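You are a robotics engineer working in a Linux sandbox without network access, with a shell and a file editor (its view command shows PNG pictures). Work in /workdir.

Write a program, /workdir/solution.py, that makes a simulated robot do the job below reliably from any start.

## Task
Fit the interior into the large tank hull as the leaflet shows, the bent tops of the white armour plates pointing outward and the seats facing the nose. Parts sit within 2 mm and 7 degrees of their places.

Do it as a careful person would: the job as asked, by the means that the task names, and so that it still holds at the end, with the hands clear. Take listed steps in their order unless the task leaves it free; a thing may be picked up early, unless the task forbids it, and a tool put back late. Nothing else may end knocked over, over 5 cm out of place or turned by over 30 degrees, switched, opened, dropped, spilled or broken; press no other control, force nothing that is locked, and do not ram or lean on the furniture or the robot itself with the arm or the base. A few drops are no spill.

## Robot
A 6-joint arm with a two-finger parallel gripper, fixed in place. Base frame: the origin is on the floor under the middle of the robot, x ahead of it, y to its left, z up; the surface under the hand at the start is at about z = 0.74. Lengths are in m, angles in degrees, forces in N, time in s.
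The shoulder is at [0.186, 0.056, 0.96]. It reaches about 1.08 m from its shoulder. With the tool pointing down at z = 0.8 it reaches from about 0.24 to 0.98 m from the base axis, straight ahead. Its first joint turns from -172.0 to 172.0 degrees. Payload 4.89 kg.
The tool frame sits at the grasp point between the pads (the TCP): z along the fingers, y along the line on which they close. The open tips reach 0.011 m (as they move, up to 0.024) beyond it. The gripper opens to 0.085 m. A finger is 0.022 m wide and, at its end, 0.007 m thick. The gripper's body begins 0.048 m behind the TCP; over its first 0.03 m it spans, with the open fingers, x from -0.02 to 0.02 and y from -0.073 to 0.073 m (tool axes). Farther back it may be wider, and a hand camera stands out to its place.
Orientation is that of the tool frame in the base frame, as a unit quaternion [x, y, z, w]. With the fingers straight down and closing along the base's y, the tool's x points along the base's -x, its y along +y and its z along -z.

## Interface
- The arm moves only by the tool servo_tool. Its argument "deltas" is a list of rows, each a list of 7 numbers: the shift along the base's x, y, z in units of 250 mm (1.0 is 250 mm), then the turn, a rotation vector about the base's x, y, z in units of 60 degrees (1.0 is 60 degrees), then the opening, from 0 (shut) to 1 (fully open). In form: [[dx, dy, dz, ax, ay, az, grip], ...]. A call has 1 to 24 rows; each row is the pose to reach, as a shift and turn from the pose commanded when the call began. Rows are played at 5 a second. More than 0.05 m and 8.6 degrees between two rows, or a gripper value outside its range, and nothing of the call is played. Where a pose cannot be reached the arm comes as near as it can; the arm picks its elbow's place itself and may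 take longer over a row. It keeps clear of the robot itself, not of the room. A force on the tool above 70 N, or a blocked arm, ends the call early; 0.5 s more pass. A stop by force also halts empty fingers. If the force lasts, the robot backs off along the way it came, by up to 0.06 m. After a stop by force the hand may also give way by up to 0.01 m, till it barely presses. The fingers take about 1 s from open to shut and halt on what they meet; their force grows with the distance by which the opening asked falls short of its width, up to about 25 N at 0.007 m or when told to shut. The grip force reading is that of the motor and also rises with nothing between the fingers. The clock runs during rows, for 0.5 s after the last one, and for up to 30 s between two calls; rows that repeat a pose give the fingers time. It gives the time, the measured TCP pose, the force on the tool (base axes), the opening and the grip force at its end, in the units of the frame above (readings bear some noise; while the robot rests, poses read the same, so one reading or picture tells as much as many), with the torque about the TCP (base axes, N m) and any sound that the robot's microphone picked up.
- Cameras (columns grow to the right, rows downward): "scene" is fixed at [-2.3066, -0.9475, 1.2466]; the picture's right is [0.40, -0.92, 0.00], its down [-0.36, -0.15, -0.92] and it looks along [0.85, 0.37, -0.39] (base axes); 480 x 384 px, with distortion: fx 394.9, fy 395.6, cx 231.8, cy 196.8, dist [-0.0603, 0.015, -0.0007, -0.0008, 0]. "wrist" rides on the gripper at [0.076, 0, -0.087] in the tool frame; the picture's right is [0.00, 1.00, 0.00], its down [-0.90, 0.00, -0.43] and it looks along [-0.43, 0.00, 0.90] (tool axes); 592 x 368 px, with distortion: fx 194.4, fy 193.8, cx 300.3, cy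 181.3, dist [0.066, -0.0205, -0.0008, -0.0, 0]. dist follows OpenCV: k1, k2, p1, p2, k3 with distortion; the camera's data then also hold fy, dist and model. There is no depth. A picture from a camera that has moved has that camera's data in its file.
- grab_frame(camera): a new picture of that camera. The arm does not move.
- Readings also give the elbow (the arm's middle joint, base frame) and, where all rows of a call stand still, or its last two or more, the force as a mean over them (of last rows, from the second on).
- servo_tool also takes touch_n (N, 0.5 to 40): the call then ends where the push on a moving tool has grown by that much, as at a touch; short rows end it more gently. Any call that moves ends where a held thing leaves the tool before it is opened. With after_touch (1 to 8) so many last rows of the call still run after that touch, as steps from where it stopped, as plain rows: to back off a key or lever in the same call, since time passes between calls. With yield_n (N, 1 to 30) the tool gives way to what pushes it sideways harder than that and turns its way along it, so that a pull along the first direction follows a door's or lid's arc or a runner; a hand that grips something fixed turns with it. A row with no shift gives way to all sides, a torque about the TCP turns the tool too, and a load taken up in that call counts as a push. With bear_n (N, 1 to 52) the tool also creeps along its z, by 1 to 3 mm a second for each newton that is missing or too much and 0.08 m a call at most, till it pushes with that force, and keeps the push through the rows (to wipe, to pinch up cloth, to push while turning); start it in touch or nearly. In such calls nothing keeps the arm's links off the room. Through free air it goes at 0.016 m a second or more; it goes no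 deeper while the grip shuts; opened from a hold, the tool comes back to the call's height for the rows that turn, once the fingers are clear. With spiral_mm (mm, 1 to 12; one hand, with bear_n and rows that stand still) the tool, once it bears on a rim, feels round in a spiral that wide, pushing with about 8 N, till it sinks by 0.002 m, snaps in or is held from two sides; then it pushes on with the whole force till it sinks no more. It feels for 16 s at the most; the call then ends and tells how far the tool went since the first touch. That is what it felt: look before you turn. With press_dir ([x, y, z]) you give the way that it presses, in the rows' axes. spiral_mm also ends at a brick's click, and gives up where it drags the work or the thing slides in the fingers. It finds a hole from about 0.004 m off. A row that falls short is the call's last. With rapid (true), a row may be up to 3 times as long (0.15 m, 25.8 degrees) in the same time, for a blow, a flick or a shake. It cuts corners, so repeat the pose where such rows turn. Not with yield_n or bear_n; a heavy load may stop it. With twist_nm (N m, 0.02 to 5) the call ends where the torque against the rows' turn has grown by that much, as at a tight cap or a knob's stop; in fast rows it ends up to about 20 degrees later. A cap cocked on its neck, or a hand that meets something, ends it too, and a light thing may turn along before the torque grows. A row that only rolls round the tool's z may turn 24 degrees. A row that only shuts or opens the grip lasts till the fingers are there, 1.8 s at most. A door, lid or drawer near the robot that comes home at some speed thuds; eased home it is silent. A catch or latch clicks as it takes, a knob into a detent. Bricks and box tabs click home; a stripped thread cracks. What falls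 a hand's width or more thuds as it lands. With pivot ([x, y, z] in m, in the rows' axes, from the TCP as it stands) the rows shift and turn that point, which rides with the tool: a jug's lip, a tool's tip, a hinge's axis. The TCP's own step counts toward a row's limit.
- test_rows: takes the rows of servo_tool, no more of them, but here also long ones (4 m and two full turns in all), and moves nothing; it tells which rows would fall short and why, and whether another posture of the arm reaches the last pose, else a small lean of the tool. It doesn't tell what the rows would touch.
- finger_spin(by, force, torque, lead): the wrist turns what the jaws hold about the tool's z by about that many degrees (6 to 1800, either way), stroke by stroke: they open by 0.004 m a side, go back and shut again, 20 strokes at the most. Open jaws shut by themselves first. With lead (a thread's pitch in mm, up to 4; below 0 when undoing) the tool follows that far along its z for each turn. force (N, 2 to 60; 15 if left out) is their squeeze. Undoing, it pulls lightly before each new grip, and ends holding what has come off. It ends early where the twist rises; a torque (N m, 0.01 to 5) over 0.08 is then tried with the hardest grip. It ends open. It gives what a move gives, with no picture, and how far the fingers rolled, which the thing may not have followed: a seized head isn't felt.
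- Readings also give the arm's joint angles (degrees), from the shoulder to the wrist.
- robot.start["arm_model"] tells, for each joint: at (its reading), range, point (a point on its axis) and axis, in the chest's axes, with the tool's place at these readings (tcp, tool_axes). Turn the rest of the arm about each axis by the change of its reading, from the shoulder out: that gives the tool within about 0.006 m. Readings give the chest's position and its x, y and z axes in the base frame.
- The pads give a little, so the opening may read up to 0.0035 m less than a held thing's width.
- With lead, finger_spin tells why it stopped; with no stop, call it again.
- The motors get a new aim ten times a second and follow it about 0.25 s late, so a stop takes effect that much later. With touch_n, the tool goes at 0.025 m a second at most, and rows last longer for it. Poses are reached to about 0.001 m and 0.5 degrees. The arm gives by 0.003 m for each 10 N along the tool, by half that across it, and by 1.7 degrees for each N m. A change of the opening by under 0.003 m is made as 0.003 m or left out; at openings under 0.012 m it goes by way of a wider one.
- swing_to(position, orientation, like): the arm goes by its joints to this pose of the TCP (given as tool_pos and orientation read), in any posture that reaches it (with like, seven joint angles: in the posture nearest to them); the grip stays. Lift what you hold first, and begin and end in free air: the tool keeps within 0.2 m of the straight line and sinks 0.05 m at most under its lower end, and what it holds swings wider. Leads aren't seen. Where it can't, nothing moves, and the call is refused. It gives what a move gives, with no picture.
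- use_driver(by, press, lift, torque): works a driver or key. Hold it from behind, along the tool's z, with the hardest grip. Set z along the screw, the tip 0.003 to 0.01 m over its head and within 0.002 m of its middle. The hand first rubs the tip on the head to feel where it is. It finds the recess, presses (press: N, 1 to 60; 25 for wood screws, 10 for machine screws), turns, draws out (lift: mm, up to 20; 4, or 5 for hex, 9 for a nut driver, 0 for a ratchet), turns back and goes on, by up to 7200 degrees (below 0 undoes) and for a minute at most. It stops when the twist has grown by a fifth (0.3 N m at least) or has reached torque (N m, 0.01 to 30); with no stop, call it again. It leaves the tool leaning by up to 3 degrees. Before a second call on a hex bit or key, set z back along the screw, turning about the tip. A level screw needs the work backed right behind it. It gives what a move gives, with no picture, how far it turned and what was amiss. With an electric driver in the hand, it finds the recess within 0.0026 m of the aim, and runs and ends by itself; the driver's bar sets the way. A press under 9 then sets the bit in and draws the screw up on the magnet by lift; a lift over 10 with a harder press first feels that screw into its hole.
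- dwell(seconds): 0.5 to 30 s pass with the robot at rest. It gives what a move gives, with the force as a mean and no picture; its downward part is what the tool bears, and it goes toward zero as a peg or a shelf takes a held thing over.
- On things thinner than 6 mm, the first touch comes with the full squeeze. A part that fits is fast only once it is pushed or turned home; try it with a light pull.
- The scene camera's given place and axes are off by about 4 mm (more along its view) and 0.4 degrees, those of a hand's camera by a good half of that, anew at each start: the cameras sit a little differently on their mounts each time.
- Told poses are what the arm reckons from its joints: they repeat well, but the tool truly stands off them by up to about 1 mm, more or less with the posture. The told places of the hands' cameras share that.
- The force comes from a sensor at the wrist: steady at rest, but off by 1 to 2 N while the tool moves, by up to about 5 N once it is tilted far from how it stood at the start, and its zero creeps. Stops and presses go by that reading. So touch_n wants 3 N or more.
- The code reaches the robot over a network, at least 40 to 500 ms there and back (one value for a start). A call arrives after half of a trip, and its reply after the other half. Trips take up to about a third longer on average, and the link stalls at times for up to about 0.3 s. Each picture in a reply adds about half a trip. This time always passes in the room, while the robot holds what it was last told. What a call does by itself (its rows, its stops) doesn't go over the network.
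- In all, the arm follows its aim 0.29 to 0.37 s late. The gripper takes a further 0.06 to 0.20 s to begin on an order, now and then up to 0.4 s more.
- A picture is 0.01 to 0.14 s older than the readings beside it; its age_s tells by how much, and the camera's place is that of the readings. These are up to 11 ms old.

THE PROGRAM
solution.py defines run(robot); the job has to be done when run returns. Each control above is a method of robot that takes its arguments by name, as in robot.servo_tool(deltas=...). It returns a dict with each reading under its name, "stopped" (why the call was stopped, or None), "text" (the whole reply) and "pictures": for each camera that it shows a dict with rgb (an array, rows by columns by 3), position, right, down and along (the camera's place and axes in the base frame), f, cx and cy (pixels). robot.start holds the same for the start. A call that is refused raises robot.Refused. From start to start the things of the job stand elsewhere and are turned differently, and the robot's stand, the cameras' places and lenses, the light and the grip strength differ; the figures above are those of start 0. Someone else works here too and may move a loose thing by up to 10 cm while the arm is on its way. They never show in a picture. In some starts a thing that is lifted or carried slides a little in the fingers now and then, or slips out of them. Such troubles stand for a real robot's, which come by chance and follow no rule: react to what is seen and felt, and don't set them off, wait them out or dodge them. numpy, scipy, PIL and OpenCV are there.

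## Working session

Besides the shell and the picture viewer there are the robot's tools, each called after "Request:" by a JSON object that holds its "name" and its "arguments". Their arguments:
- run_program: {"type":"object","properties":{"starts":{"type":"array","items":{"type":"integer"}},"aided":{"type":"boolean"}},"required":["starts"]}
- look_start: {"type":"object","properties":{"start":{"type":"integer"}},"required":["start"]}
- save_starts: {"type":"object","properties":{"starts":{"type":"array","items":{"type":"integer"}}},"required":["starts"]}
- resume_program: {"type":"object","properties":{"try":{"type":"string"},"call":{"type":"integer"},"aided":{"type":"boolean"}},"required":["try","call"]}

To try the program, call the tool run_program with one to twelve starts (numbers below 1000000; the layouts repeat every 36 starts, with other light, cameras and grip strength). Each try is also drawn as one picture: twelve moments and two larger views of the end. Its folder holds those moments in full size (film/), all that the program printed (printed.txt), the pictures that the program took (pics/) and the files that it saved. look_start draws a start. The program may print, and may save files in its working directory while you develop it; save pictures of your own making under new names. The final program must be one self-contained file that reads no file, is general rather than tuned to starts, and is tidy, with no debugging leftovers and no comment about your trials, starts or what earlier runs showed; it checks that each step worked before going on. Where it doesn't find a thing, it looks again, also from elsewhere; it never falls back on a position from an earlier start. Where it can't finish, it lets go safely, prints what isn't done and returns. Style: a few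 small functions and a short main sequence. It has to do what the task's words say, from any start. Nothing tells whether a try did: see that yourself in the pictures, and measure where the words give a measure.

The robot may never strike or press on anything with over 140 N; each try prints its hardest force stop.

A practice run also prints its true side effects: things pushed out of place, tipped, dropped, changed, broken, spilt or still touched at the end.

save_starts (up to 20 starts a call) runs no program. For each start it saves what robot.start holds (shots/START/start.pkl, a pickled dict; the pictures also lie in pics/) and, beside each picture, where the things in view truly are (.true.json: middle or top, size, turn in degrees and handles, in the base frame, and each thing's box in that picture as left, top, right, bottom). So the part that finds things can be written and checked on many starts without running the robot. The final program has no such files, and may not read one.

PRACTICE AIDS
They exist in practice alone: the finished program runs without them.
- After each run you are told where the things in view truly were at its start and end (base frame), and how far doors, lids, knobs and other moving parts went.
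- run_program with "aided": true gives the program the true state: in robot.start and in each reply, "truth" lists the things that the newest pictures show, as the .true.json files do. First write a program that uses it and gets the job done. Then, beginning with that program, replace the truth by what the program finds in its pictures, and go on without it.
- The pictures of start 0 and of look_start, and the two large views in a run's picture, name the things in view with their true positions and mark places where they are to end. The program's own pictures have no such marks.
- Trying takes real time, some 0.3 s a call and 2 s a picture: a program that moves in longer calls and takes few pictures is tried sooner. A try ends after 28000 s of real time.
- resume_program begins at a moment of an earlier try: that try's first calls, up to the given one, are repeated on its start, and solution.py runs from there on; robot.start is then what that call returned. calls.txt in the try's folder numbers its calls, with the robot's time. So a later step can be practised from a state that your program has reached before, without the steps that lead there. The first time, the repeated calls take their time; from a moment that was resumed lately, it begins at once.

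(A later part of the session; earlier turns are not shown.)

```bash
cd /workdir && cat src/a_geometry.py src/b_models.py src/c_arm.py
```

```text
"""Fits the interior into the tank hull in the order of the leaflet.

Lengths are in mm and angles in degrees. Places are given in the bench frame:
its origin is on the mat under the hull's middle, x points to the nose, z up.
"""
from collections import Counter, namedtuple
from contextlib import suppress
from functools import lru_cache
from itertools import product

import cv2
import numpy as np
from numpy.linalg import inv, norm
from scipy.spatial import ConvexHull
from scipy.spatial.transform import Rotation

X, Y, Z = np.eye(3)
DEBUG = {}  #D
note = lambda *a: None  #D


class Trouble(Exception):
    """A step did not work."""


# ---------------------------------------------------------------- geometry

def pose(shift=(0, 0, 0), turn=(0, 0, 0)):
    """Pose matrices from shifts and rotation vectors, one or many."""
    shift, turn = np.broadcast_arrays(np.asarray(shift, float), np.asarray(turn, float))
    out = np.zeros(shift.shape[:-1] + (4, 4))
    out[..., :3, :3] = Rotation.from_rotvec(np.radians(turn).reshape(-1, 3)).as_matrix().reshape(*turn.shape, 3)
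    out[..., :3, 3], out[..., 3, 3] = shift, 1
    return out


def apply(at, points):
    return points @ at[..., :3, :3].swapaxes(-1, -2) + at[..., None, :3, 3]


def rotvec(at):
    return np.degrees(Rotation.from_matrix(at[..., :3, :3]).as_rotvec())


def nudged(at, shift, turn=(0, 0, 0), about=(0, 0, 0)):
    """The pose, shifted and turned along the outer axes about one of its own points."""
    pivot = at[:3, :3] @ about + at[:3, 3]
    return pose(pivot + shift, turn) @ pose(-pivot) @ at


def unit(v):
    return v / np.maximum(norm(v, axis=-1, keepdims=True), 1e-9)


def angle(a, b):
    return np.degrees(np.arccos(np.clip((unit(a) * unit(b)).sum(-1), -1, 1)))


def sphere(count):
    height, turn = np.linspace(-1, 1, 2 * count + 1)[1::2], 2.39996 * np.arange(count)
    return np.array([np.sqrt(1 - height ** 2) * np.cos(turn), np.sqrt(1 - height ** 2) * np.sin(turn), height]).T


BEARINGS = sphere(200)


class Solid:
    """A convex piece of one paint."""

    def __init__(self, corners, paint):
        corners = np.asarray(corners, float)
        hull = ConvexHull(corners)
        self.paint, self.corners, self.volume = paint, corners[hull.vertices], hull.volume
        self.lo, self.hi = corners.min(0), corners.max(0)
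        planes, face = np.unique(hull.equations.round(5) + 0., axis=0, return_inverse=True)
        self.normals, self.offsets = planes[:, :3], -planes[:, 3]
        self.triangles = corners[hull.simplices], self.normals[face]
        self.edges = [(*corners[np.delete(hull.simplices[i], k)], *self.normals[face[[i, j]]])
                      for i, near in enumerate(hull.neighbors) for k, j in enumerate(near)
                      if i < j and face[i] != face[j]]

    def gap(self, points):
        return (points @ self.normals.T - self.offsets).max(-1)


def span(value):
    return (-value, value) if np.isscalar(value) else value


def box(x, y, z, paint, bevel=0):
    """A box from three ranges; a single number is a half width."""
    corners = np.array(list(product(span(x), span(y), span(z))), float)
    inward = np.sign(corners.mean(0) - corners) * bevel
    return Solid(np.vstack([corners + inward * (1 - axis) for axis in (X, Y, Z)]), paint)


def prism(axis, length, outline, paint):
    return Solid([np.insert(np.array(p, float), axis, end) for p in outline for end in span(length)], paint)


def drum(axis, length, middle, radius, paint, sides=24):
    turn = np.arange(sides) * 2 * np.pi / sides
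    return prism(axis, length, middle + radius * np.c_[np.cos(turn), np.sin(turn)], paint)


def mirrored(solids, axis=1):
    return solids + [Solid(s.corners * (1 - 2 * np.eye(3)[axis]), s.paint) for s in solids]


class Shape:
    """A rigid union of solids."""

    def __init__(self, solids):
        self.solids = solids
        self.corners = np.vstack([s.corners for s in solids])
        self.lo, self.hi = self.corners.min(0), self.corners.max(0)
        self.middle = (self.lo + self.hi) / 2
        self.radius = norm(self.corners - self.middle, axis=1).max()
        self.middles = np.array([s.lo + s.hi for s in solids]) / 2
        self.radii = norm([s.hi - s.lo for s in solids], axis=1) / 2
        self.grain = round(self.radius ** .5 * .8)
        self.centre = np.average([s.corners.mean(0) for s in solids], 0, [s.volume for s in solids])

    def gap(self, points):
        return np.min([s.gap(points) for s in self.solids], 0)

    @lru_cache(None)
    def outline(self, step):
        """Points on the edges: place, direction, the normals of both faces, paint."""
        rows, paints = [], []
        for solid in self.solids:
            for a, b, left, right in solid.edges:
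                count = max(1, round(norm(b - a) / step))
                rows += [(a + (b - a) * (k + .5) / count, unit(b - a), left, right) for k in range(count)]
                paints += [solid.paint] * count
        rows = np.array(rows)
        bare = np.all([self.gap(rows[:, 0] + .05 * unit(a * rows[:, 2] + b * rows[:, 3])) > 0
                       for a, b in ((1, 1), (1, -.3), (-.3, 1))], 0)
        return (*rows[bare].swapaxes(0, 1), np.array(paints)[bare])

    @lru_cache(None)
    def skin(self, step):
        """Points on the surface, about a step apart: place, normal times area, paint."""
        rows, paints = [], []
        for solid in self.solids:
            corners, normals = solid.triangles
            for normal in solid.normals:
                face = corners[normals @ normal > .99999]
                sides = (face - np.roll(face, 1, 1)).reshape(-1, 3)
                u = unit(np.cross(normal, np.eye(3)[np.abs(normal).argmin()])) if len(sides) else X
                axes = np.array([u, np.cross(normal, u)])
                flat = face.reshape(-1, 3) @ axes.T
                count = np.maximum(1, np.round(np.ptp(flat, axis=0) / step)).astype(int)
                cell = np.ptp(flat, axis=0) / count
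                grid = (flat.min(0) + (np.argwhere(np.ones(count)) + .5) * cell) @ axes + face[0, 0] @ normal * normal
                grid = grid[solid.gap(grid) < .01]
                rows += [(point, normal * cell.prod()) for point in grid]
                paints += [solid.paint] * len(grid)
        rows = np.array(rows)
        bare = self.gap(rows[:, 0] + .05 * unit(rows[:, 1])) > 0
        return rows[bare, 0], rows[bare, 1], np.array(paints)[bare]

    def edges_shown(self, step, eye):
        """Which points of the outline lie on a contour or a sharp crease that faces the eye."""
        points, _, left, right, _ = self.outline(step)
        facing = ((eye - points) * left).sum(1) > 0, ((eye - points) * right).sum(1) > 0
        return (facing[0] ^ facing[1]) | (facing[0] & ((left * right).sum(1) < .65))

    @lru_cache(None)
    def exposure(self, step):
        """Which points of the skin and of the outline can be seen from each of the BEARINGS."""
        def bare(points):
            return np.array([(1 - cast(eye, points - eye, [Body(self)])[0]) * 300 < .3 for eye in eyes])

        eyes = self.middle + 300 * BEARINGS
        return bare(self.skin(step)[0]), bare(self.outline(step)[0]) & [self.edges_shown(step, eye) for eye in eyes]

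    @lru_cache(None)
    def rests(self, tilt=0):
        """The turns in which it lies still on a flat top, even if that is tilted so much."""
        faces, sides = ConvexHull(self.corners - self.centre).equations, []

        def lands(down):
            return faces[(down @ faces[:, :3].T / -faces[:, 3]).argmax(-1), :3]

        for down in (-Z, X, -X, Y, -Y, Z):
            for _ in range(6):
                down = lands(down)
            tilted = down + np.tan(np.radians(tilt)) * unit(np.cross(BEARINGS, down))
            if all(angle(down, side) > 15 for side in sides) and angle(lands(tilted), down).max() < 1:
                sides.append(down)
        return np.array([pose(turn=unit(np.cross(down + 1e-6 * Y, -Z)) * angle(down, -Z)) for down in sides])


class Body:
    def __init__(self, shape, at=np.eye(4)):
        self.shape, self.at = shape, at

    @property
    def middle(self):
        return self.at[:3, :3] @ self.shape.middle + self.at[:3, 3]


def gap(points, bodies, reach=15, hollow=()):
    """Each point's distance from the nearest body, up to reach; solids of the hollow paints don't count."""
    flat = points.reshape(-1, 3)
    out = np.full(len(flat), float(reach))
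    lo, hi = flat.min(0) - reach, flat.max(0) + reach
    for body in bodies:
        corners = apply(body.at, body.shape.corners)
        low, high = corners.min(0), corners.max(0)
        if (low > hi).any() or (high < lo).any():
            continue
        near = np.flatnonzero(((flat > low - reach) & (flat < high + reach)).all(1))
        local = apply(inv(body.at), flat[near])
        for solid in (solid for solid in body.shape.solids if solid.paint not in hollow):
            k = np.flatnonzero(((local > solid.lo - reach) & (local < solid.hi + reach)).all(1))
            out[near[k]] = np.minimum(out[near[k]], solid.gap(local[k]))
    return out.reshape(points.shape[:-1])


def cast(origin, rays, bodies):
    """How far along each ray the first body lies, in ray lengths, and its paint there."""
    depth, paint = np.full(len(rays), np.inf), np.zeros(len(rays), int)
    heading = unit(rays)

    def towards(headings, offsets, radii):
        spare = (offsets ** 2).sum(1) - radii ** 2
        return offsets @ headings.T > np.where(spare > 0, np.sqrt(np.abs(spare)), -np.inf)[:, None]

    middles, radii = np.array([b.middle for b in bodies]), np.array([b.shape.radius for b in bodies])
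    for body, near in zip(bodies, map(np.flatnonzero, towards(heading, middles - origin, radii))):
        if not len(near):
            continue
        start, local = (origin - body.at[:3, 3]) @ body.at[:3, :3], rays[near] @ body.at[:3, :3]
        aimed = towards(heading[near] @ body.at[:3, :3], body.shape.middles - start, body.shape.radii)
        for number in np.flatnonzero(aimed.any(1)):
            solid, k = body.shape.solids[number], np.flatnonzero(aimed[number])
            slope = solid.normals @ local[k].T + 1e-12
            cross = (solid.offsets - solid.normals @ start)[:, None] / slope
            enter = np.where(slope < 0, cross, 0).max(0)
            hit = (enter > 0) & (enter < np.where(slope > 0, cross, np.inf).min(0)) & (enter < depth[near[k]])
            depth[near[k[hit]]], paint[near[k[hit]]] = enter[hit], solid.paint
    return depth, paint


# ---------------------------------------------------------------- what the things look like

(ANY, WHITE, RED, BROWN, OLIVE, DARK, METAL, BRASS, GREY,
 MAT, WOOD, TAPE, RACK, GREEN, TYRE, RIM, FLOOR, SIDE, HAND) = range(19)

# Lightness, warmth and greenness of each paint against the mean of mat and table, then their spreads.
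PAINTS = {WHITE: (20, 9, -2, 50, 3, 1.3), RED: (-69, 48, -32, 40, 6, 4), BROWN: (-48, 30, -9, 32, 5, 2.2),
          OLIVE: (-80, 17, 14, 32, 9, 4.5), DARK: (-74, 6, -5, 36, 4.5, 2.5), METAL: (-16, 4, -3, 55, 14, 5),
          GREY: (-48, 6, -2, 30, 4, 3), MAT: (-35, -26, -2, 45, 4, 1.8), WOOD: (10, 27, 2, 28, 3, 1.6),
          TAPE: (35, 15, 1, 25, 2.5, 1.3), RACK: (-25, 27, 1, 50, 5, 2.5), GREEN: (-76, 18, 16, 45, 4, 4),
          TYRE: (-80, 9, 1, 40, 5, 7), RIM: (-25, 6, -2, 35, 2.5, 2.5), FLOOR: (-30, 4, -4, 25, 2, 1.5),
          BRASS: (0, 42, 18, 45, 16, 7)}


def plate(half):
    return [box(half, 2, (0, 56), WHITE), box(half, (2, 10.8), (54.2, 56), WHITE),
            box(half, (9.2, 10.8), (45.4, 54.2), WHITE)]


SHAPES = {name: Shape(solids) for name, solids in {
    'gearbox': [box(15.2, 20.6, (0, 41), METAL), drum(1, 14.4, (0, 46), 6, DARK, 16)] + mirrored([
        drum(1, (20.6, 26.5), (0, 27), 8, METAL, 12), drum(1, (26.5, 30), (0, 27), 14.9, GREY),
        drum(1, (30, 42), (0, 27), 15.2, BROWN), drum(1, (42, 45.5), (0, 27), 14.9, GREY)]),
    'engine': [box(32, 12, (0, 9.5), DARK), box(39.5, 15.5, (9.5, 30), METAL),
               drum(2, (30, 52.7), (0, 0), 6, GREY, 16), drum(2, (52.7, 60), (0, 0), 3, GREY, 12)] + mirrored([
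        prism(0, 35, [(3, 30), (16, 30), (21, 44), (8.2, 46)], METAL),
        box(35.7, (8.3, 19.7), (44.5, 50.8), DARK, 1.2), box(32.6, (17, 22.9), (33.8, 42.2), BROWN)]),
    'air cleaner': [drum(2, (0, 10), (0, 0), 16, RED, 32), drum(2, (10, 11), (0, 0), 17, RED, 32),
                    drum(2, (11, 13.6), (0, 0), 2.4, METAL, 6)],
    'radiator': [box(38, 5, (0, 46.3), DARK), box(37.6, 4.5, (46.3, 53.7), DARK),
                 drum(2, (53.7, 55.3), (0, 0), 2.8, BRASS, 12)],
    'locker': [box(10.7, 28, (0, 20.5), OLIVE), box(8.6, 25, (20.5, 20.9), GREY)],
    'seat': [box(13, 13, (0, 12), DARK), box((-13, -11.8), 10.8, (12, 40), DARK),
             box((-8, 13), 12.1, (12, 18.2), BROWN, 1.1), box((-11.8, -6.2), 12.8, (17.5, 44), BROWN, 1.1)],
    'fan bulkhead': [box(2, 56, (0, 54), RED), drum(0, 4.4, (0, 31.7), 18.5, GREY)],
    'engine bulkhead': [box(2, 56, (0, 54), WHITE), box(2.1, 15, (14, 46), GREY), box(2.2, 7, (39, 41), DARK)]
    + mirrored([box(2.1, (22, 48), (20, 44), GREY), box(2.2, (30, 40), (37, 39), DARK)]),
    'long plate': plate(26), 'medium plate': plate(20), 'short plate': plate(15)}.items()}

FLOOR_Z = 28

# Sockets in the hull, in the leaflet's order: part, x, y, turn, the foot's half sizes, the rim's height.
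SOCKETS = [('gearbox', -143, 0, 0, 15, 20, 5), ('engine', -58, 0, 0, 32, 12, 5),
           *[('radiator', -58, y, 0, 38, 5, 7) for y in (44, -44)],
           *[('locker', x, 0, 0, 11, 28, 5) for x in (28, 70)],
           *[('seat', 122, y, 0, 13, 13, 5) for y in (21, -21)],
           ('engine bulkhead', -6, 0, 0, 2, 52, 8), ('fan bulkhead', -112, 0, 0, 2, 52, 8),
           *[(name + ' plate', x, y, turn, half, 2, 8) for y, turn in ((46, 0), (-46, 180))
             for name, x, half in (('long', 30, 26), ('medium', 83, 20), ('short', 126, 15))]]

# Wooden racks on the mat: part, x, y, the foot's half sizes.
RACKS = [('long plate', -190, -153, 26, 2), ('short plate', -112, -153, 15, 2), ('medium plate', -40, -153, 20, 2),
         ('long plate', 40, -153, 26, 2), ('medium plate', 115, -153, 20, 2), ('short plate', 185, -153, 15, 2),
         ('radiator', -335, 21, 38, 5), ('radiator', -335, 75, 38, 5),
         ('fan bulkhead', -245, 25, 2, 56), ('engine bulkhead', 245, 25, 2, 56)]


Station = namedtuple('Station', 'at depth cost')


def sockets():
    """The parts in the leaflet's order, each with the poses in which it may end."""
    for name, x, y, turn, *_, depth in SOCKETS:
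        one_way = name == 'seat' or 'plate' in name
        yield name, [Station(pose((x, y, FLOOR_Z), (turn + a) * Z), depth, 0) for a in (0, 180)[:2 - one_way]]
        if name == 'engine':
            yield 'air cleaner', [Station(pose((x, y, FLOOR_Z + 52.7), a * Z), 7.3, 0) for a in range(0, 360, 45)]


STEPS = list(sockets())


@lru_cache(None)
def racks_for(name):
    """The poses in which a part can stand in a rack."""
    stations, turns = [], (0, 90, -90, 180) if 'bulkhead' in name else (0,)
    for (_, x, y, *slot), turn, yaw in product(RACKS, turns, (0, 90, 180, 270)):
        at = pose(turn=yaw * Z) @ pose(turn=turn * X)
        corners = apply(at, SHAPES[name].solids[0].corners)
        spare = slot - np.ptp(corners, axis=0)[:2] / 2
        if abs(spare.min()) < .3:
            foot = np.r_[corners.mean(0)[:2], corners[:, 2].min()]
            stations.append(Station(pose((x, y, 0) - foot) @ at, 10, .5 * (spare.max() < 2)))
    return stations


def block(x, y, half_x, half_y, wall, z, paint):
    return box((x - half_x - wall, x + half_x + wall), (y - half_y - wall, y + half_y + wall), z, paint)


RIMS = [block(x, y, a, b, 2.6, (FLOOR_Z, FLOOR_Z + h + 1), RIM) for _, x, y, _, a, b, h in SOCKETS]
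HULL = Shape([*RIMS, box((-163, 146), 59, (25, FLOOR_Z), FLOOR),
              prism(1, 59, [(-163, 29), (-163, 25), (-185, 53), (-180, 53)], GREEN),
              prism(1, 59, [(146, 29), (146, 25), (158, 25), (190, 53), (182, 53)], GREEN)] + mirrored([
    prism(1, (58.8, 62), [(-163, 25), (158, 25), (190, 53), (176, 66), (-178, 66), (-185, 53)], GREEN),
    drum(1, (67, 89), (-167, 49), 19, METAL, 16), drum(1, (67, 87), (168, 51), 15, GREEN, 16),
    *[drum(1, (67, 89), (x, 26), 26, TYRE, 16) for x in (-116, -62, -8, 56, 112)]]))
STANDS = Shape([block(x, y, a, b, 5.6, (0, 10), RACK) for _, x, y, a, b in RACKS]
               + mirrored([box(150, (89.5, 99.5), (0, 10), RACK)]))
TABLE = Shape([box((-700, 468), (-245, 600), (-40, -8), WOOD), box((468, 900), (-245, 600), (-40, -8), SIDE),
               box(400, (-195, 105), (-8, -.5), RACK), box(399.5, (-194.5, 104.5), (-.5, 0), MAT),
               box((-385, -215), (-194, -179), (0, .1), TAPE), box((580, 900), (-100, 200), (-8, 45), ANY),
               box((-800, -688), (-900, 600), (-40, 700), ANY), box((-700, 900), (520, 600), (-40, 700), ANY)])
FIXTURES = [Body(shape) for shape in (HULL, STANDS, TABLE)]
SHEET = Shape([prism(0, 211, [(0, 0), (8, 0), (152, 264), (160, 264)], WHITE)])
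LEAFLET = Shape([prism(0, 217, [(-6, 0), (-6, 8), (150, 272), (205, 272), (205, 0)], ANY)])

# The hand, in the tool frame.
DOWN = pose(turn=180 * X)
MOUNT = pose((75.65, 0, -86.15)) @ pose(turn=-25.48 * Y) @ pose(turn=90 * Z)


def tip(opening):
    """How far the finger tips stand beyond the tool's point."""
    return np.sqrt(57.5 ** 2 - (opening / 2 - 5.6) ** 2) - 33


@lru_cache(None)
def hand_shape(opening):
    y, z = opening / 2, tip(opening)
    return Shape(mirrored([
        box(11, (y, y + 7.5), (z - 38, z), HAND),
        prism(0, 8, [(y + 7, z - 3), (y + 11, z - 12), (y + 14, z - 38), (y + 7, z - 38)], HAND),
        prism(0, 14, [(y + 1, z - 37), (y + 9, z - 33), (y + 31, z - 47), (y + 31, z - 56), (y + 1, z - 50)], HAND),
        prism(0, 19.5, [(y + 1, z - 42), (y + 10, z - 39), (y + 31, z - 52), (67, -70), (67, -95), (6, -80)], HAND)]) + [
        Solid([(x * a, y * b, h) for x, y, h in ((31, 14, -59.5), (38, 38, -76), (38, 38, -290))
               for a in (-1, 1) for b in (-1, 1)], HAND),
        box((38, 98), 20, (-122, -76), HAND)])


# ---------------------------------------------------------------- the arm and its camera

SHOULDER, UPPER_ARM, FOREARM, SIDESTEP, WRIST_LINK, TOOL_LENGTH = np.array([60, 0, 960]), 425, 392, 134, 100, 242
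MAST_HEAD = np.array([-250, -190, 1570])


def posture(tool, slack=0):
    """For tool poses in the base frame: the wrist's three joints, the roll angle, and whether the arm gets there."""
    along = tool[..., :3, 2]
    centre = tool[..., :3, 3] - TOOL_LENGTH * along - SHOULDER
    distance = np.maximum(norm(centre[..., :2], axis=-1), SIDESTEP)
    swing = np.arctan2(centre[..., 1], centre[..., 0]) - np.arcsin(SIDESTEP / distance)
    out = np.stack([np.cos(swing), np.sin(swing), 0 * swing], -1)
    side = np.cross(Z, out)
    link, bend = unit(np.cross(side, along)), angle(side, along)
    wrist = centre + WRIST_LINK * link
    forward, height = (wrist * out).sum(-1), wrist[..., 2]
    stretch = np.hypot(forward, height)
    cosine = (UPPER_ARM ** 2 + stretch ** 2 - FOREARM ** 2) / (2 * UPPER_ARM * stretch)
    rise = (np.arctan2(height, forward) + np.arccos(np.clip(cosine, -1, 1)))[..., None]
    elbow = SHOULDER + UPPER_ARM * (np.cos(rise) * out + np.sin(rise) * Z)
    roll = np.degrees(np.arctan2((link * tool[..., :3, 1]).sum(-1), (link * tool[..., :3, 0]).sum(-1)))
    clear_of_stand, clear_of_mast = np.maximum(forward - 305, height + 58), norm(elbow - MAST_HEAD, axis=-1) - 354
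    spare = np.min([UPPER_ARM + FOREARM - 11 - stretch, stretch - 235, forward - 120, bend - 27, 142 - bend,
                    165 - np.abs(roll), clear_of_stand, clear_of_mast], 0)
    return np.stack([centre, wrist, wrist - SIDESTEP * side], -2) + SHOULDER, roll, spare + slack > 0


def between(start, end, share):
    """Tool poses in the base frame on a straight line, rolling the way that the last joint allows."""
    rolls = posture(np.array([start, end]))[1]
    lean = unit(np.cross(start[:3, 2], end[:3, 2])) * angle(start[:3, 2], end[:3, 2])
    path = pose(start[:3, 3] + np.outer(share, end[:3, 3] - start[:3, 3]), np.outer(share, lean))
    path[:, :3, :3] = path[:, :3, :3] @ start[:3, :3]
    return path @ pose(turn=np.outer(posture(path)[1] - rolls[0] - share * (rolls[1] - rolls[0]), Z))


class Arm:
    def __init__(self, robot):
        self.robot, self.bench, self.eye_error, self.grip = robot, np.eye(4), np.eye(4), 85
        self.cast_of_light = np.zeros(3)
        self.read(robot.start)

    def read(self, reply):
        self.told = pose(1000 * np.array(reply['tool_pos']), Rotation.from_quat(reply['orientation']).as_rotvec(True))
        self.opening, self.force = 1000 * reply['opening'], np.array(reply['force'])
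        return not reply['stopped']

    @property
    def at(self):
        return inv(self.bench) @ self.told

    def reaches(self, tool):
        return posture(self.bench @ tool)[2]

    def play(self, path, **options):
        """Sends base-frame poses as rows; false if the arm was stopped or fell short."""
        for first in range(0, len(path), 22):
            rows = path[first:first + 22]
            deltas = np.c_[(rows[:, :3, 3] - self.told[:3, 3]) / 250, rotvec(rows @ inv(self.told)) / 60,
                           np.full(len(rows), np.clip(self.grip / 85, 0, 1))]
            went = self.read(self.robot.servo_tool(deltas=deltas.tolist(), **options))
            if not went or norm((self.told - rows[-1])[:3, 3]) > 8 or norm(rotvec(self.told @ inv(rows[-1]))) > 3:
                return False
        return True

    def move(self, *goals, step=45, turn_step=8., **options):
        """Goes through the goals in straight lines, slowing down at each."""
        path, start = [], self.told
        for goal in goals:
            end = self.bench @ goal
            fine = between(start, end, np.linspace(0, 1, 21))
            size = 20 * max(norm(np.diff(fine[:, :3, 3], axis=0), axis=1).max() / step,
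                            norm(rotvec(fine[1:] @ inv(fine[:-1])), axis=1).max() / turn_step)
            strides = np.r_[.5, np.ones(int(np.ceil(max(size - .9, 0)))), .4]
            path, start = path + list(between(start, end, strides.cumsum() / strides.sum())), end
        return self.play(np.array(path), **options)

    def set_grip(self, opening):
        self.grip = opening
        self.play(self.told[None])

    def picture(self):
        view = View(self, self.robot.grab_frame(camera='wrist')['pictures']['wrist'])
        self.told = view.told @ inv(MOUNT)
        return view


@lru_cache(None)
def straightening(f, fy, cx, cy, dist, size):
    lens = np.array([[f, 0, cx], [0, fy, cy], [0, 0, 1]])
    fine = np.array([[2 * f, 0, 2 * cx + .5], [0, 2 * f, 2 * cy + .5], [0, 0, 1]])
    return cv2.initUndistortRectifyMap(lens, np.array(dist), None, fine, (2 * size[1], 2 * size[0]), cv2.CV_32FC1)


class View:
    """A wrist picture, freed of distortion and enlarged twice for finding edges."""

    def __init__(self, arm, picture):
        self.arm, self.opening = arm, arm.opening
        self.f, self.centre = picture['f'], np.array([picture['cx'], picture['cy']])
        self.size = np.array(picture['rgb'].shape[1::-1])
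        maps = straightening(self.f, picture['fy'], *self.centre, tuple(picture['dist']), picture['rgb'].shape)
        self.fine = cv2.remap(picture['rgb'], *maps, cv2.INTER_CUBIC, borderMode=cv2.BORDER_REPLICATE)
        axes = np.array([picture[name] for name in ('right', 'down', 'along')]).T
        self.told = pose(1000 * np.array(picture['position']), Rotation.from_matrix(axes).as_rotvec(True))

    @property
    def at(self):
        return inv(self.arm.bench) @ self.told @ self.arm.eye_error

    @property
    def hand(self):
        return Body(hand_shape(round(self.opening)), inv(self.arm.bench) @ self.told @ inv(MOUNT))

    def flatten(self, local):
        return local[..., :2] / np.maximum(local[..., 2:], 1) * self.f + self.centre

    def pixels(self, points):
        return self.flatten(apply(inv(self.at), points))

    def inside(self, pixels, border=3):
        return ((pixels > border) & (pixels < self.size - 1 - border)).all(-1)

    def behind_hand(self, pixels):
        rays = np.dstack([(pixels - self.centre) / self.f, np.ones(pixels.shape[:2])]) @ self.at[:3, :3].T
        return np.isfinite(cast(self.at[:3, 3], rays.reshape(-1, 3), [self.hand])[0]).reshape(pixels.shape[:2])

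    def sees(self, points, bodies):
        eye = self.at[:3, 3]
        reach = cast(eye, points - eye, [*bodies, self.hand])[0]
        return self.inside(self.pixels(points)) & ((1 - reach) * norm(points - eye, axis=1) < .5)

    def colours(self, pixels):
        spots = (2 * pixels + .5).astype(np.float32)
        return cv2.remap(self.fine, spots[..., 0], spots[..., 1], cv2.INTER_LINEAR).astype(np.float32)
```

```bash
cd /workdir && cat src/d_edges.py src/e_find.py
```

```text
# ---------------------------------------------------------------- fitting models to the edges in pictures

def visible_edges(view, body, others):
    """The points of the body's outline that a picture can show, their directions, and which are on a socket's rim."""
    points, along, left, right, paint = body.shape.outline(2)
    keep, rim = body.shape.edges_shown(2, apply(inv(body.at), view.at[None, :3, 3])), paint == RIM
    if rim.any():
        keep &= rim & (left[:, 2] + right[:, 2] > .5)
    keep[keep] = view.sees(apply(body.at, points[keep]), [body, *others])
    return points[keep], along[keep], (left + right - np.outer(rim, Z))[keep], rim[keep]


def edge_marks(view, body, edges, reach, slide):
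    """The edges' points, their normals in the picture, the pixels where they show, and which were found.
    With slide, all are first shifted together by up to that many pixels."""
    points, along, outward, rim = edges
    if not len(points):
        return points, points[:, :2], points[:, :2], rim
    start, ahead, beside = (view.pixels(apply(body.at, points + d)) for d in (0, along, outward))
    normal = unit(ahead - start) @ [[0, 1], [-1, 0]]
    normal *= np.sign((normal * (beside - start)).sum(1) + 1e-9)[:, None]

    def contrast(spots):
        change = view.colours(spots - .5 * normal[:, None]) - view.colours(spots + .5 * normal[:, None])
        return np.where(rim[:, None], change.mean(2), norm(change, axis=2) / 1.7)

    if slide:
        shifts = np.argwhere(np.ones((4 * slide + 1,) * 2)) / 2 - slide
        start = start + shifts[np.clip(contrast(start[:, None] + shifts), -25, 25).sum(0).argmax()]
    offsets = np.arange(-reach - .25, reach + .26, .25)
    spots = start[:, None] + offsets[:, None] * normal[:, None]
    sideways = .7 * normal[:, None, ::-1] * (1, -1)
    strength = sum(contrast(spots + k * sideways) for k in (-1, 0, 1)) / 3
    before, here, after = strength[:, :-2], strength[:, 1:-1], strength[:, 2:]
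    merit = np.where((here >= before) & (here > after) & (here > 4), here * np.exp(-(offsets[1:-1] / reach) ** 2), 0)
    best = np.arange(len(points)), merit.argmax(1)
    bend = np.minimum(before[best] - 2 * here[best] + after[best], -1e-6)
    offset = offsets[1:-1][best[1]] + .125 * np.clip((before[best] - after[best]) / bend, -1, 1)
    return points, normal, start + offset[:, None] * normal, merit[best] > 0


def solve(misses, freedom, scale, guess=0):
    """The small change, of about the size of freedom, that makes the misses least; stray ones count little."""
    freedom = np.asarray(freedom, float)
    base, change = misses(guess + 0 * freedom), guess / freedom
    slopes = np.array([(misses(guess + d) - base) * 100 for d in np.diag(freedom / 100)]).T
    base = base - slopes @ change
    for _ in range(8):
        weights = 1 / (1 + ((base + slopes @ change) / scale) ** 2)
        change = -np.linalg.solve(slopes.T * weights @ slopes + np.eye(len(freedom)), slopes.T @ (weights * base))
    return change * freedom


def misses(pixels, marks):
    _, normal, seen, found = marks
    return ((pixels - seen) * normal).sum(1)[found]


def fit_edges(views, body, others, rounds, freedom=(3, 3, 3, 5, 5, 5), axes=np.eye(3), about=None):
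    """The body moved onto its edges in the pictures, the share of them that fits, and their marks."""
    def moved(x):
        return Body(body.shape, nudged(body.at, axes @ x[:3], axes @ x[3:], body.shape.middle if about is None else about))

    def off(x):
        at = moved(x).at
        return np.concatenate([misses(view.flatten(apply(eye @ at, m[0])), m) for view, eye, m in zip(views, eyes, marks)])

    change, eyes = np.zeros(6), [inv(view.at) for view in views]
    edges = [visible_edges(view, body, others) for view in views]
    for reach, slide in rounds:
        marks = [edge_marks(view, moved(change), seen, reach, slide) for view, seen in zip(views, edges)]
        change = solve(off, freedom, reach / 3, change)
    return moved(change), (np.abs(off(change)) < .6).sum() / max(sum(len(m[0]) for m in marks), 1), marks


# ---------------------------------------------------------------- finding the hull

def bench_in(view, table_z):
    """The bench frame that best explains the hull's bright rims in one picture."""
    cell, count = 2., 560
    spots = (np.stack(np.meshgrid(np.arange(count), np.arange(count)), -1) - count / 2) * cell + view.at[:2, 3]
    points = np.dstack([spots, np.full((count, count), table_z + 43)])
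    pixels = view.pixels(points)
    light = np.log(view.colours(pixels).mean(2) + 20)
    detail = np.clip(light - cv2.GaussianBlur(light, (0, 0), 2), -.2, .2) * (view.inside(pixels) & ~view.behind_hand(pixels))
    best = 0, np.eye(4)
    for turn in np.arange(0, 360, 1.5):
        pattern = np.zeros((180, 180), np.float32)
        for rim in RIMS:
            (a, b), (c, d) = rim.lo[:2] + 1.3, rim.hi[:2] - 1.3
            corners = apply(pose(turn=turn * Z), np.array([(a, b, 0), (c, b, 0), (c, d, 0), (a, d, 0)]))
            cv2.polylines(pattern, [np.int32(16 * (corners[:, :2] / cell + 90))], True, 1, 1, cv2.LINE_8, 4)
        pattern = cv2.GaussianBlur(pattern, (0, 0), .7) - cv2.GaussianBlur(pattern, (0, 0), 2)
        _, score, _, (i, j) = cv2.minMaxLoc(cv2.matchTemplate(detail, pattern / norm(pattern), cv2.TM_CCORR))
        if score > best[0]:
            best = score, pose((*spots[j + 90, i + 90], table_z + 8), turn * Z)
    return best[1]


def find_rims(view):
    """Where the rims show in one picture, the share of their edges that fits, and the marks."""
    best = None, -1, None
    for z in (0, -4, 4, -8, 8):
        rounds = (3, 9), (3, 2), (2, 0), (1, 0)
        fit = fit_edges([view], Body(HULL, pose(z * Z)), [], rounds, (5, 5, 5, .2, .2, 1))
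        best = max(best, fit, key=lambda f: f[1])
        if best[1] > .75:
            break
    return best


def calibrate(arm, views, bench_freedom):
    """Corrects the bench frame and the camera's mount from pictures of the rims."""
    marks = [(view, found[0]) for view in views for _, share, found in [find_rims(view)] if share > .6]
    if len(marks) < 3:
        raise Trouble('the hull does not look as expected')

    def changed(x):
        return arm.bench @ pose(x[:3], x[3] * Z), arm.eye_error @ pose(x[4:7], x[7:])

    def off(x):
        bench, eye_error = changed(x)
        return np.concatenate([misses(view.flatten(apply(inv(view.told @ eye_error) @ bench, m[0])), m)
                               for view, m in marks]) / 10

    for _ in range(2):
        arm.bench, arm.eye_error = changed(solve(off, [*bench_freedom, 3, 3, 5, .3, .3, .3], 1))
    return off(np.zeros(10)).std() * 10, len(marks)


def upright(place, heading, lean=0, side=0):
    """The tool pointing down, its camera toward the heading; lean tips the camera's side down."""
    zero = 0 * np.asarray(heading + lean + side, float)[..., None]
    turns = [pose(turn=zero + np.multiply.outer(a, axis)) for a, axis in ((heading, Z), (lean, Y), (side, X))]
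    return pose(place) @ turns[0] @ turns[1] @ turns[2] @ DOWN


def find_hull(arm, table_z=740):
    """Sets the bench frame. Each picture tells where to look next; if that fails, the camera looks round."""
    view = View(arm, arm.robot.start['pictures']['wrist'])
    guess, ahead = bench_in(view, table_z)[:3, 3], arm.told[:3, 3]
    for swing in (None, None, 0, None, 40, None, -40, None, 80, None, -80, None):
        middle = guess if swing is None else apply(pose(turn=swing * Z), ahead[None] * 1.3)[0]
        facing = np.degrees(np.arctan2(middle[1], middle[0]))
        arm.bench, distance = np.eye(4), np.clip(norm(middle[:2]), 450, 800)
        arm.move(pose(turn=facing * Z) @ upright((distance + 20, 0, table_z + 270), 180))
        view = arm.picture()
        arm.bench = bench_in(view, table_z)
        guess = arm.bench[:3, 3]
        if norm(guess[:2] - middle[:2]) < 150 and find_rims(view)[1] > .6:
            return
    raise Trouble('the hull was not found')


def study_hull(arm):
    """Looks at the rims from four sides, which tells how the camera really sits on the hand."""
    views = []
    for place, heading, lean in (((0, 30, 130), -90, 15), ((-20, 0, 125), 180, -15),
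                                 ((20, -50, 130), 105, 15), ((10, 0, 125), 0, -15)):
        tools = upright(place, heading + np.array([0, 15, -15, 30, -30, 45, -45]), lean)
        if arm.reaches(tools).any():
            arm.move(tools[arm.reaches(tools).argmax()])
            views.append(arm.picture())
    calibrate(arm, views, (5, 5, 1.5, 2))
    return views


# ---------------------------------------------------------------- finding the parts by their paints

DICE = np.random.default_rng(0)
LINE_WORTH = 8
FINE = (12, 4), (8, 3), (5, 2.5), (5, 2), (5, 1.2)
QUARTER_TURNS = pose(turn=Rotation.create_group('O').as_rotvec(True))


def tints(colours):
    return 100 * np.log(colours + 12) @ np.float32([[1 / 3, .5, -.5], [1 / 3, 0, 1], [1 / 3, -.5, -.5]])


def balance_white(arm, views):
    """Takes the light's colour from the mat and the table."""
    spots = DICE.uniform((-400, -240, 0), (400, 135, 0), (1500, 3))
    spots[:, 2] = ground(spots)
    seen = [(tints(view.colours(view.pixels(spots[None])))[0], view.sees(spots, FIXTURES)) for view in views]
    arm.cast_of_light = np.mean([np.median(np.vstack([tint[k & (spots[:, 2] == z)] for tint, k in seen]), 0)
                                 for z in (0, -8)], 0)


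def ground(points):
    """The height of table, mat or hull floor under the points."""
    x, y, z = np.moveaxis(points, -1, 0)
    height = np.where((np.abs(x) < 400) & (np.abs(y + 45) < 150), 0., -8.)
    return np.where((np.abs(x + 8) < 160) & (np.abs(y) < 60) & (z > 15), FLOOR_Z, height)


def lines_in(colours, expected):
    """How strongly a line runs through or near each pixel, for eight directions. Expected lines count less."""
    across, down = (cv2.Sobel(np.log(colours + 25), -1, k, 1 - k) / 8 for k in (1, 0))
    lines = []
    for turn in np.arange(8) * np.pi / 8:
        rise = norm(down * np.cos(turn) - across * np.sin(turn), axis=2)
        rise -= norm(down * np.sin(turn) + across * np.cos(turn), axis=2)
        line = np.float32(np.clip(rise / .12, 0, 1) * np.where(expected, .7, 1))
        lines.append(.6 * line + .4 * cv2.blur(cv2.dilate(line, np.ones((3, 3))), (5, 5)))
    return np.array(lines)


class Evidence:
    """For a window of one picture: how much better each paint explains a pixel than the known bodies do."""

    def __init__(self, view, bodies, centre=None, half=80, cell=1.2):
        self.at, self.f, self.size = view.at, view.f / 2, view.size // 2
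        if centre is not None:
            sight = centre - self.at[:3, 3]
            self.at = nudged(self.at, 0, unit(np.cross(self.at[:3, 2], sight)) * angle(self.at[:3, 2], sight))
            self.f, self.size = norm(sight) / cell, np.full(2, int(2 * half / cell))
        grid = np.stack(np.meshgrid(*map(np.arange, self.size)), -1)
        rays = np.dstack([(grid - self.size / 2 + .5) / self.f, np.ones(grid.shape[:2])]) @ self.at[:3, :3].T
        pixels = view.flatten(1000 * rays @ view.at[:3, :3])
        self.rays = rays.reshape(-1, 3)
        depth, paint = cast(self.at[:3, 3], self.rays, [*bodies, view.hand])
        paint, tint = paint.reshape(grid.shape[:2]), tints(view.colours(pixels)) - view.arm.cast_of_light
        misfit = {p: 3.5 * np.log1p((((tint - c[:3]) / c[3:]) ** 2).sum(-1) / 4) for p, c in PAINTS.items()}
        fit = {p: -np.log(np.prod(c[3:])) - misfit[p] for p, c in PAINTS.items()}
        fit[ANY] = fit[HAND] = np.max(list(fit.values()), 0)
        fit[SIDE] = np.max([fit[WOOD], fit[FLOOR]], 0)
        near = {p: cv2.dilate(np.uint8(paint == p), np.ones((3, 3))) > 0 for p in np.unique(paint)}
        known = np.max([np.where(mask, fit[p], -99) for p, mask in near.items()], 0)
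        border = np.sum(list(near.values()), 0) > 1
        self.gain = np.zeros((GREY + 1, *paint.shape), np.float32)
        for p in range(WHITE, GREY + 1):
            worst = np.clip(.8 - misfit[p] / 3, -.25 if p == METAL else -1, 0)
            self.gain[p] = np.clip((fit[p] - known) / 3, worst, np.where(border, .2, 1))
        self.lines = lines_in(view.colours(pixels), border)
        self.gain[WHITE] -= np.float32(.5) * self.lines.max(0) ** 2
        hidden = near.get(HAND, False) | ~view.inside(pixels, 6)
        hidden[[0, -1]] = hidden[:, [0, -1]] = True
        self.depth = np.where(hidden, 0, depth.reshape(paint.shape)).astype(np.float32).ravel()

    def lookup(self, local):
        """For points in the window's frame (coordinates first): their pixels' numbers, and whether they show."""
        scale = self.f / np.maximum(local[2], 1)
        column, row = (np.clip(local[k] * scale + self.size[k] / 2, 0, self.size[k] - 1).astype(np.int32) for k in (0, 1))
        index = row * self.size[0] + column
        return index, local[2] < self.depth[index] + 3 * (self.depth[index] > 0)

    def support(self, shape, poses, stress=1):
        """For each pose: the area that speaks for it, less that against it, and the area seen.
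        Brass, which alone tells a radiator's top, counts stress times."""
        points, area, paint = shape.skin(shape.grain)
        local, eye = self.relative(shape, poses)
        weight = np.float32(np.maximum(eye @ area.T, 0)) * shape.exposure(shape.grain)[0][(eye @ BEARINGS.T).argmax(1)]
        index, shows = self.lookup(local @ np.float32([*points.T, np.ones(len(points))]))
        weight *= shows * np.where(paint == BRASS, stress, 1)
        return np.array([(weight * self.gain.ravel()[index + paint * self.depth.size]).sum(1), weight.sum(1)])

    def contour(self, shape, poses):
        """For each pose: the length of its edges that lie on lines, less that of those that don't."""
        points, along = shape.outline(shape.grain)[:2]
        local, eye = self.relative(shape, poses)
        index, shows = self.lookup(local @ np.float32([*points.T, np.ones(len(points))]))
        x, y = local[:2, :, :3] @ np.float32(along.T)
        weight = np.hypot(x, y) * shows * shape.exposure(shape.grain)[1][(eye @ BEARINGS.T).argmax(1)]
        direction = np.int32(np.arctan2(y, x) * (8 / np.pi) + 8.5) % 8
        return (weight * (self.lines.ravel()[index + direction * self.depth.size] - .3)).sum(1) * shape.grain

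    def relative(self, shape, poses):
        """The poses in the window's frame (coordinates first), and the bearing of the eye from each."""
        local = np.float32(inv(self.at) @ poses)
        eye = -np.einsum('nji,nj->ni', local[:, :3, :3], local[:, :3, 3]) - shape.middle
        return local[:, :3].swapaxes(0, 1), np.float32(unit(eye))


def find_leaflet(views):
    evidence, best = [Evidence(view, FIXTURES) for view in views], pose((0, 200, -8))
    samples = [(e.at[:3, 3], e.rays[::7], e.depth[::7], e.gain[WHITE].ravel()[::7]) for e in evidence]
    for size in (80, 50, 25, 12, 6, 3):
        shake = DICE.normal(size=(60, 3)) * size
        best = max([best, *best @ pose(shake * (1, .5, 0), shake * (0, 0, .15))], key=lambda at: sum(
            gain[cast(eye, rays, [Body(SHEET, at)])[0] < depth].sum() for eye, rays, depth, gain in samples))
    return Body(LEAFLET, best)


def views_of(point, views, bodies, count=4):
    clear = [view for view in views if view.sees(point + 12 * BEARINGS[100::20], bodies).mean() > .5]
    return sorted(clear, key=lambda view: norm(view.at[:3, 3] - point))[:count]


def relief(centre, bodies, half=30, cell=2.5):
    """A function that gives the height of the bodies' tops under points near the centre."""
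    eye = centre + 5000 * Z
    rays = np.c_[(np.argwhere(np.ones((2 * half + 1,) * 2)) - half) * cell, np.full((2 * half + 1) ** 2, -5000)]
    tops = np.maximum(eye[2] - 5000 * cast(eye, rays, bodies)[0], -8).reshape(2 * half + 1, -1)

    def height(points):
        cells = np.clip((points[..., :2] - centre[:2]) / cell + half + .5, 0, 2 * half).astype(int)
        return tops[cells[..., 0], cells[..., 1]]

    return height


def hover(shape, poses, surface=ground):
    """How far the shape is above the surface at each pose."""
    points = apply(poses, shape.outline(12)[0])
    return (points[..., 2] - surface(points)).min(-1)


def sunk(shape, poses, surface=ground):
    """The poses, let down onto the surface."""
    return pose(-hover(shape, poses, surface)[..., None] * Z) @ poses


def likeness(shape, poses, evidence):
    return np.mean([e.support(shape, poses)[0] + LINE_WORTH * e.contour(shape, poses) for e in evidence], 0)


def climb(shape, poses, evidence, surface, rounds):
    """Keeps the best poses and shakes them, ever more gently, toward where paints and lines fit."""
    def merit(trials):
        trials[:, 2, 3] -= np.minimum(hover(shape, trials), 0)
        support = likeness(shape, trials, evidence)
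        return support - np.abs(support) * np.clip(hover(shape, trials, surface), 0, 15) / 50

    score = merit(poses)
    for keep, tries, size in rounds:
        order, middles = np.argsort(-score)[:10 * keep + 400], apply(poses, shape.middle[None])[:, 0]
        kept = []
        while len(order) and len(kept) < keep:
            kept.append(order[0])
            alike = np.einsum('nij,ij->n', poses[order, :3, :3], poses[order[0], :3, :3]) > 2.85
            order = order[~alike | (norm(middles[order] - middles[order[0]], axis=1) > 10)]
        shake = DICE.normal(size=(2, len(kept), tries, 3)) * size * DICE.uniform(.3, 1, (len(kept), tries, 1))
        shake[:, :, 0] = 0
        pivots = middles[kept, None]
        trials = pose(pivots + shake[0] * (1, 1, .5), shake[1] * (1.5, 1.5, 2)) @ pose(-pivots) @ poses[kept, None]
        scores = merit(trials.reshape(-1, 4, 4)).reshape(len(kept), tries)
        poses, score = trials[np.arange(len(kept)), scores.argmax(1)], scores.max(1)
    return poses[np.argsort(-score)]


class Sighting(Body):
    """A part fitted to its edges, with how well paints and edges bear it out."""
    slotted = False

    def __init__(self, name, at, views, evidence, others, rounds=((2.5, 0), (1.5, 0), (1, 0)), **limits):
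        body, self.edges, _ = fit_edges(views, Body(SHAPES[name], at), others, rounds, **limits)
        super().__init__(body.shape, body.at)
        support, self.seen = np.mean([e.support(self.shape, self.at[None], 12) for e in evidence], 0)[:, 0]
        buried = (gap(apply(self.at, self.shape.skin(8)[0]), others, 1, (RACK, RIM)) < -2.5).mean()
        in_hull = ground(self.middle) == FLOOR_Z
        support += .45 * self.seen * (in_hull and self.shape.solids[0].paint != WHITE)
        self.name, self.views, self.paints = name, views, support / max(self.seen, self.shape.radius ** 2 / 5)
        self.merit = support * (.2 + self.edges) ** 2 * max(1 - 5 * buried, 0) * (1.05 if self.at[2, 2] > .9 else 1)
        self.trust = min(self.paints + (.4 if in_hull else .2), self.edges) - 3 * buried


def likeliest(sightings):
    return max(filter(None, sightings), key=lambda seen: seen.merit, default=None)


def standing(name, at, views, evidence, others):
    """The part as the pictures show it if it stands in a rack or socket at that pose, where a thin one may lean."""
    slab = SHAPES[name].solids[0]
    size, corners = (slab.hi - slab.lo)[:2], apply(at, slab.corners)
    across, thin = at[:3, size.argmin()], size.min() < 10
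    axes = np.array([np.cross(across, Z), across, Z]).T
    foot = apply(inv(at), np.r_[corners.mean(0)[:2], corners[:, 2].min() + 3][None])[0]
    limits = dict(freedom=(.8, .5, .4, 2 if thin else .3, .1, .6), axes=axes, about=foot)
    best = max((Sighting(name, nudged(at, 0, lean * axes[:, 0], foot), views, evidence, others, **limits)
                for lean in ((0, -3, 3, -6, 6) if thin else (0,))), key=lambda seen: seen.edges)
    best.merit, best.trust, best.slotted = 1.25 * best.merit, best.trust + .1, True
    return best


def slotted(name, at, views, evidence, others):
    """What the pictures show in the racks and sockets that are close to the pose."""
    shape, slots = SHAPES[name], racks_for(name) + [goal for kind, goals in STEPS if kind == name for goal in goals]
    return [standing(name, slot.at, views, evidence, others) for slot in slots
            if norm(Body(shape, slot.at).middle - Body(shape, at).middle) < 15 and norm(rotvec(slot.at @ inv(at))) < 25]


def track(name, at, views, others):
    """The part as the pictures show it close to a known pose."""
    evidence = [Evidence(view, others, Body(SHAPES[name], at).middle) for view in views]
    return likeliest([Sighting(name, at, views, evidence, others), *slotted(name, at, views, evidence, others)])


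def polished(part, evidence, others, tries):
    """Shakes a pose whose edges fit poorly, for one that fits better."""
    for _ in range(tries):
        if part.edges < .85:
            shaken = nudged(part.at, DICE.normal(0, 1.5, 3), DICE.normal(0, 4, 3), part.shape.middle)
            part = likeliest([part, Sighting(part.name, shaken, part.views, evidence, others)])
    return part


def lookalikes(name):
    return ['medium plate', 'short plate'] if name in ('medium plate', 'short plate') else [name]


def search(names, centre, views, others, tumbled=False):
    """The likeliest of the named parts about the centre, or None. If tumbled, it may lie any way up on anything."""
    views = views_of(centre, views, others)
    evidence, found = [Evidence(view, others, centre) for view in views], []
    surface, effort = relief(centre, others), 4 if tumbled else 1
    for name in names if views else ():
        shape, count = SHAPES[name], 2500 * effort ** 2
        turns = shape.rests()[DICE.integers(len(shape.rests()), size=count)]
        if tumbled:
            turns[::2, :3, :3] = Rotation.from_quat(DICE.normal(size=(count // 2, 4))).as_matrix()
        poses = pose(centre + DICE.normal(0, shape.radius / 3.5, (count, 3)), np.outer(DICE.uniform(0, 360, count), Z))
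        poses = sunk(shape, poses @ turns @ pose(-shape.middle), surface if tumbled else ground)
        poses[:, 2, 3] -= tumbled * DICE.exponential(5, count)
        poses = climb(shape, poses, evidence, surface, [(k * effort, 16, size) for k, size in ((60, 7), (40, 5), (30, 4))])
        found.append((likeness(shape, poses[:1], evidence)[0], name, poses))
    sightings = []
    for support, name, poses in found:
        if support > max(50, .6 * max(f[0] for f in found)):
            shape, rounds = SHAPES[name], [(k * effort, 30, size) for k, size in FINE]
            poses = climb(shape, poses, evidence, surface, rounds)[:2 + effort]
            pivot = shape.solids[0].corners.mean(0)
            turned = (poses[:3, None] @ pose(pivot) @ QUARTER_TURNS @ pose(-pivot)).reshape(-1, 4, 4)
            turned = climb(shape, turned, evidence, surface, rounds)[:2 + effort]
            sightings += [Sighting(name, at, views, evidence, others) for at in (*poses, *turned)]
    best = likeliest(sightings)
    if not best or best.trust < .25:
        return best
    best = polished(best, evidence, others, 6 * effort)
    flipped = nudged(best.at, 0, 180 * best.at[:3, 0], best.shape.middle)
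    return likeliest([best, Sighting(best.name, flipped, views, evidence, others),
                      *(seen for at in (best.at, flipped) for seen in slotted(best.name, at, views, evidence, others))])


def blots(views, bodies, lo, hi):
    """Points between two corners that show an unexplained paint from all sides, and how strongly."""
    grid = np.stack(np.meshgrid(np.arange(lo[0], hi[0], 5.), np.arange(lo[1], hi[1], 5.), (0, 12, 26, 42, 60)), -1)
    total, count = np.zeros(grid.shape[:3] + (DARK + 1,)), np.zeros(grid.shape[:3] + (1,))
    for view in views:
        evidence = Evidence(view, bodies)
        local = apply(inv(evidence.at), grid)
        index, shows = evidence.lookup(np.moveaxis(local, -1, 0))
        weight = (shows * (250 / np.maximum(norm(local, axis=-1), 150)) ** 2)[..., None]
        total, count = total + weight * evidence.gain[:DARK + 1].reshape(DARK + 1, -1).T[index], count + weight
    strength = cv2.GaussianBlur(np.maximum(total / (count + .3), 0).reshape(*grid.shape[:2], -1), (0, 0), 1.2)
    strength = strength.reshape(-1, DARK + 1)
    strong = strength.sum(1) > .25
    return grid.reshape(-1, 3)[strong], strength[strong]


def find_parts(names, views, known, lo=(-500, -250), hi=(520, 200)):
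    """Looks for the named parts in the racks, then wherever the pictures show something unexplained."""
    names, found = list(names), []

    def accept(part):
        found.append(part)
        names.remove(next(name for name in (part.name, *lookalikes(part.name)) if name in names))

    def kinds(paints):
        return sorted({kind for n in names for kind in lookalikes(n) if any(s.paint in paints for s in SHAPES[n].solids)})

    for name, x, y, *_ in RACKS:
        others, centre = known + found, np.array([x, y, 30.])
        near = views_of(centre, views, others) if name in names else []
        if near:
            evidence = [Evidence(view, others, centre) for view in near]
            best = likeliest(standing(name, pose((x, y, 0), yaw * Z), near, evidence, others) for yaw in (0, 180))
            if best.trust > .65:
                accept(best)
    points, strength = blots(views, known + found, lo, hi)
    untried, doubtful = np.ones(len(points), bool), []
    for _ in range(2 * len(names) + 6 if len(points) else 0):
        wanted = np.isin(np.arange(DARK + 1), [solid.paint for name in names for solid in SHAPES[name].solids])
        promise = untried * (gap(points, found, 13) > 12) * (strength @ wanted)
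        if promise.max() < .25:
            break
        centre = points[promise.argmax()]
        close = norm(points - centre, axis=1) < 25
        amounts = strength[close & untried].sum(0) * wanted
        paints = np.flatnonzero(amounts > .3 * amounts.max())
        best = search(kinds(paints), centre, views, known + found)
        if best and best.trust > .68:
            accept(best)
            close &= norm(points - centre, axis=1) < 8
        else:
            doubtful.append((promise.max() + (best.trust if best else 0), centre, paints))
        untried &= ~close
    for _, centre, paints in sorted(doubtful, key=lambda spot: -spot[0])[:len(names) + 3]:
        if kinds(paints) and gap(centre[None], found) > 8:
            best = search(kinds(paints), centre, views, known + found, tumbled=True)
            if best and best.trust > .5:
                accept(best)
    return found
```

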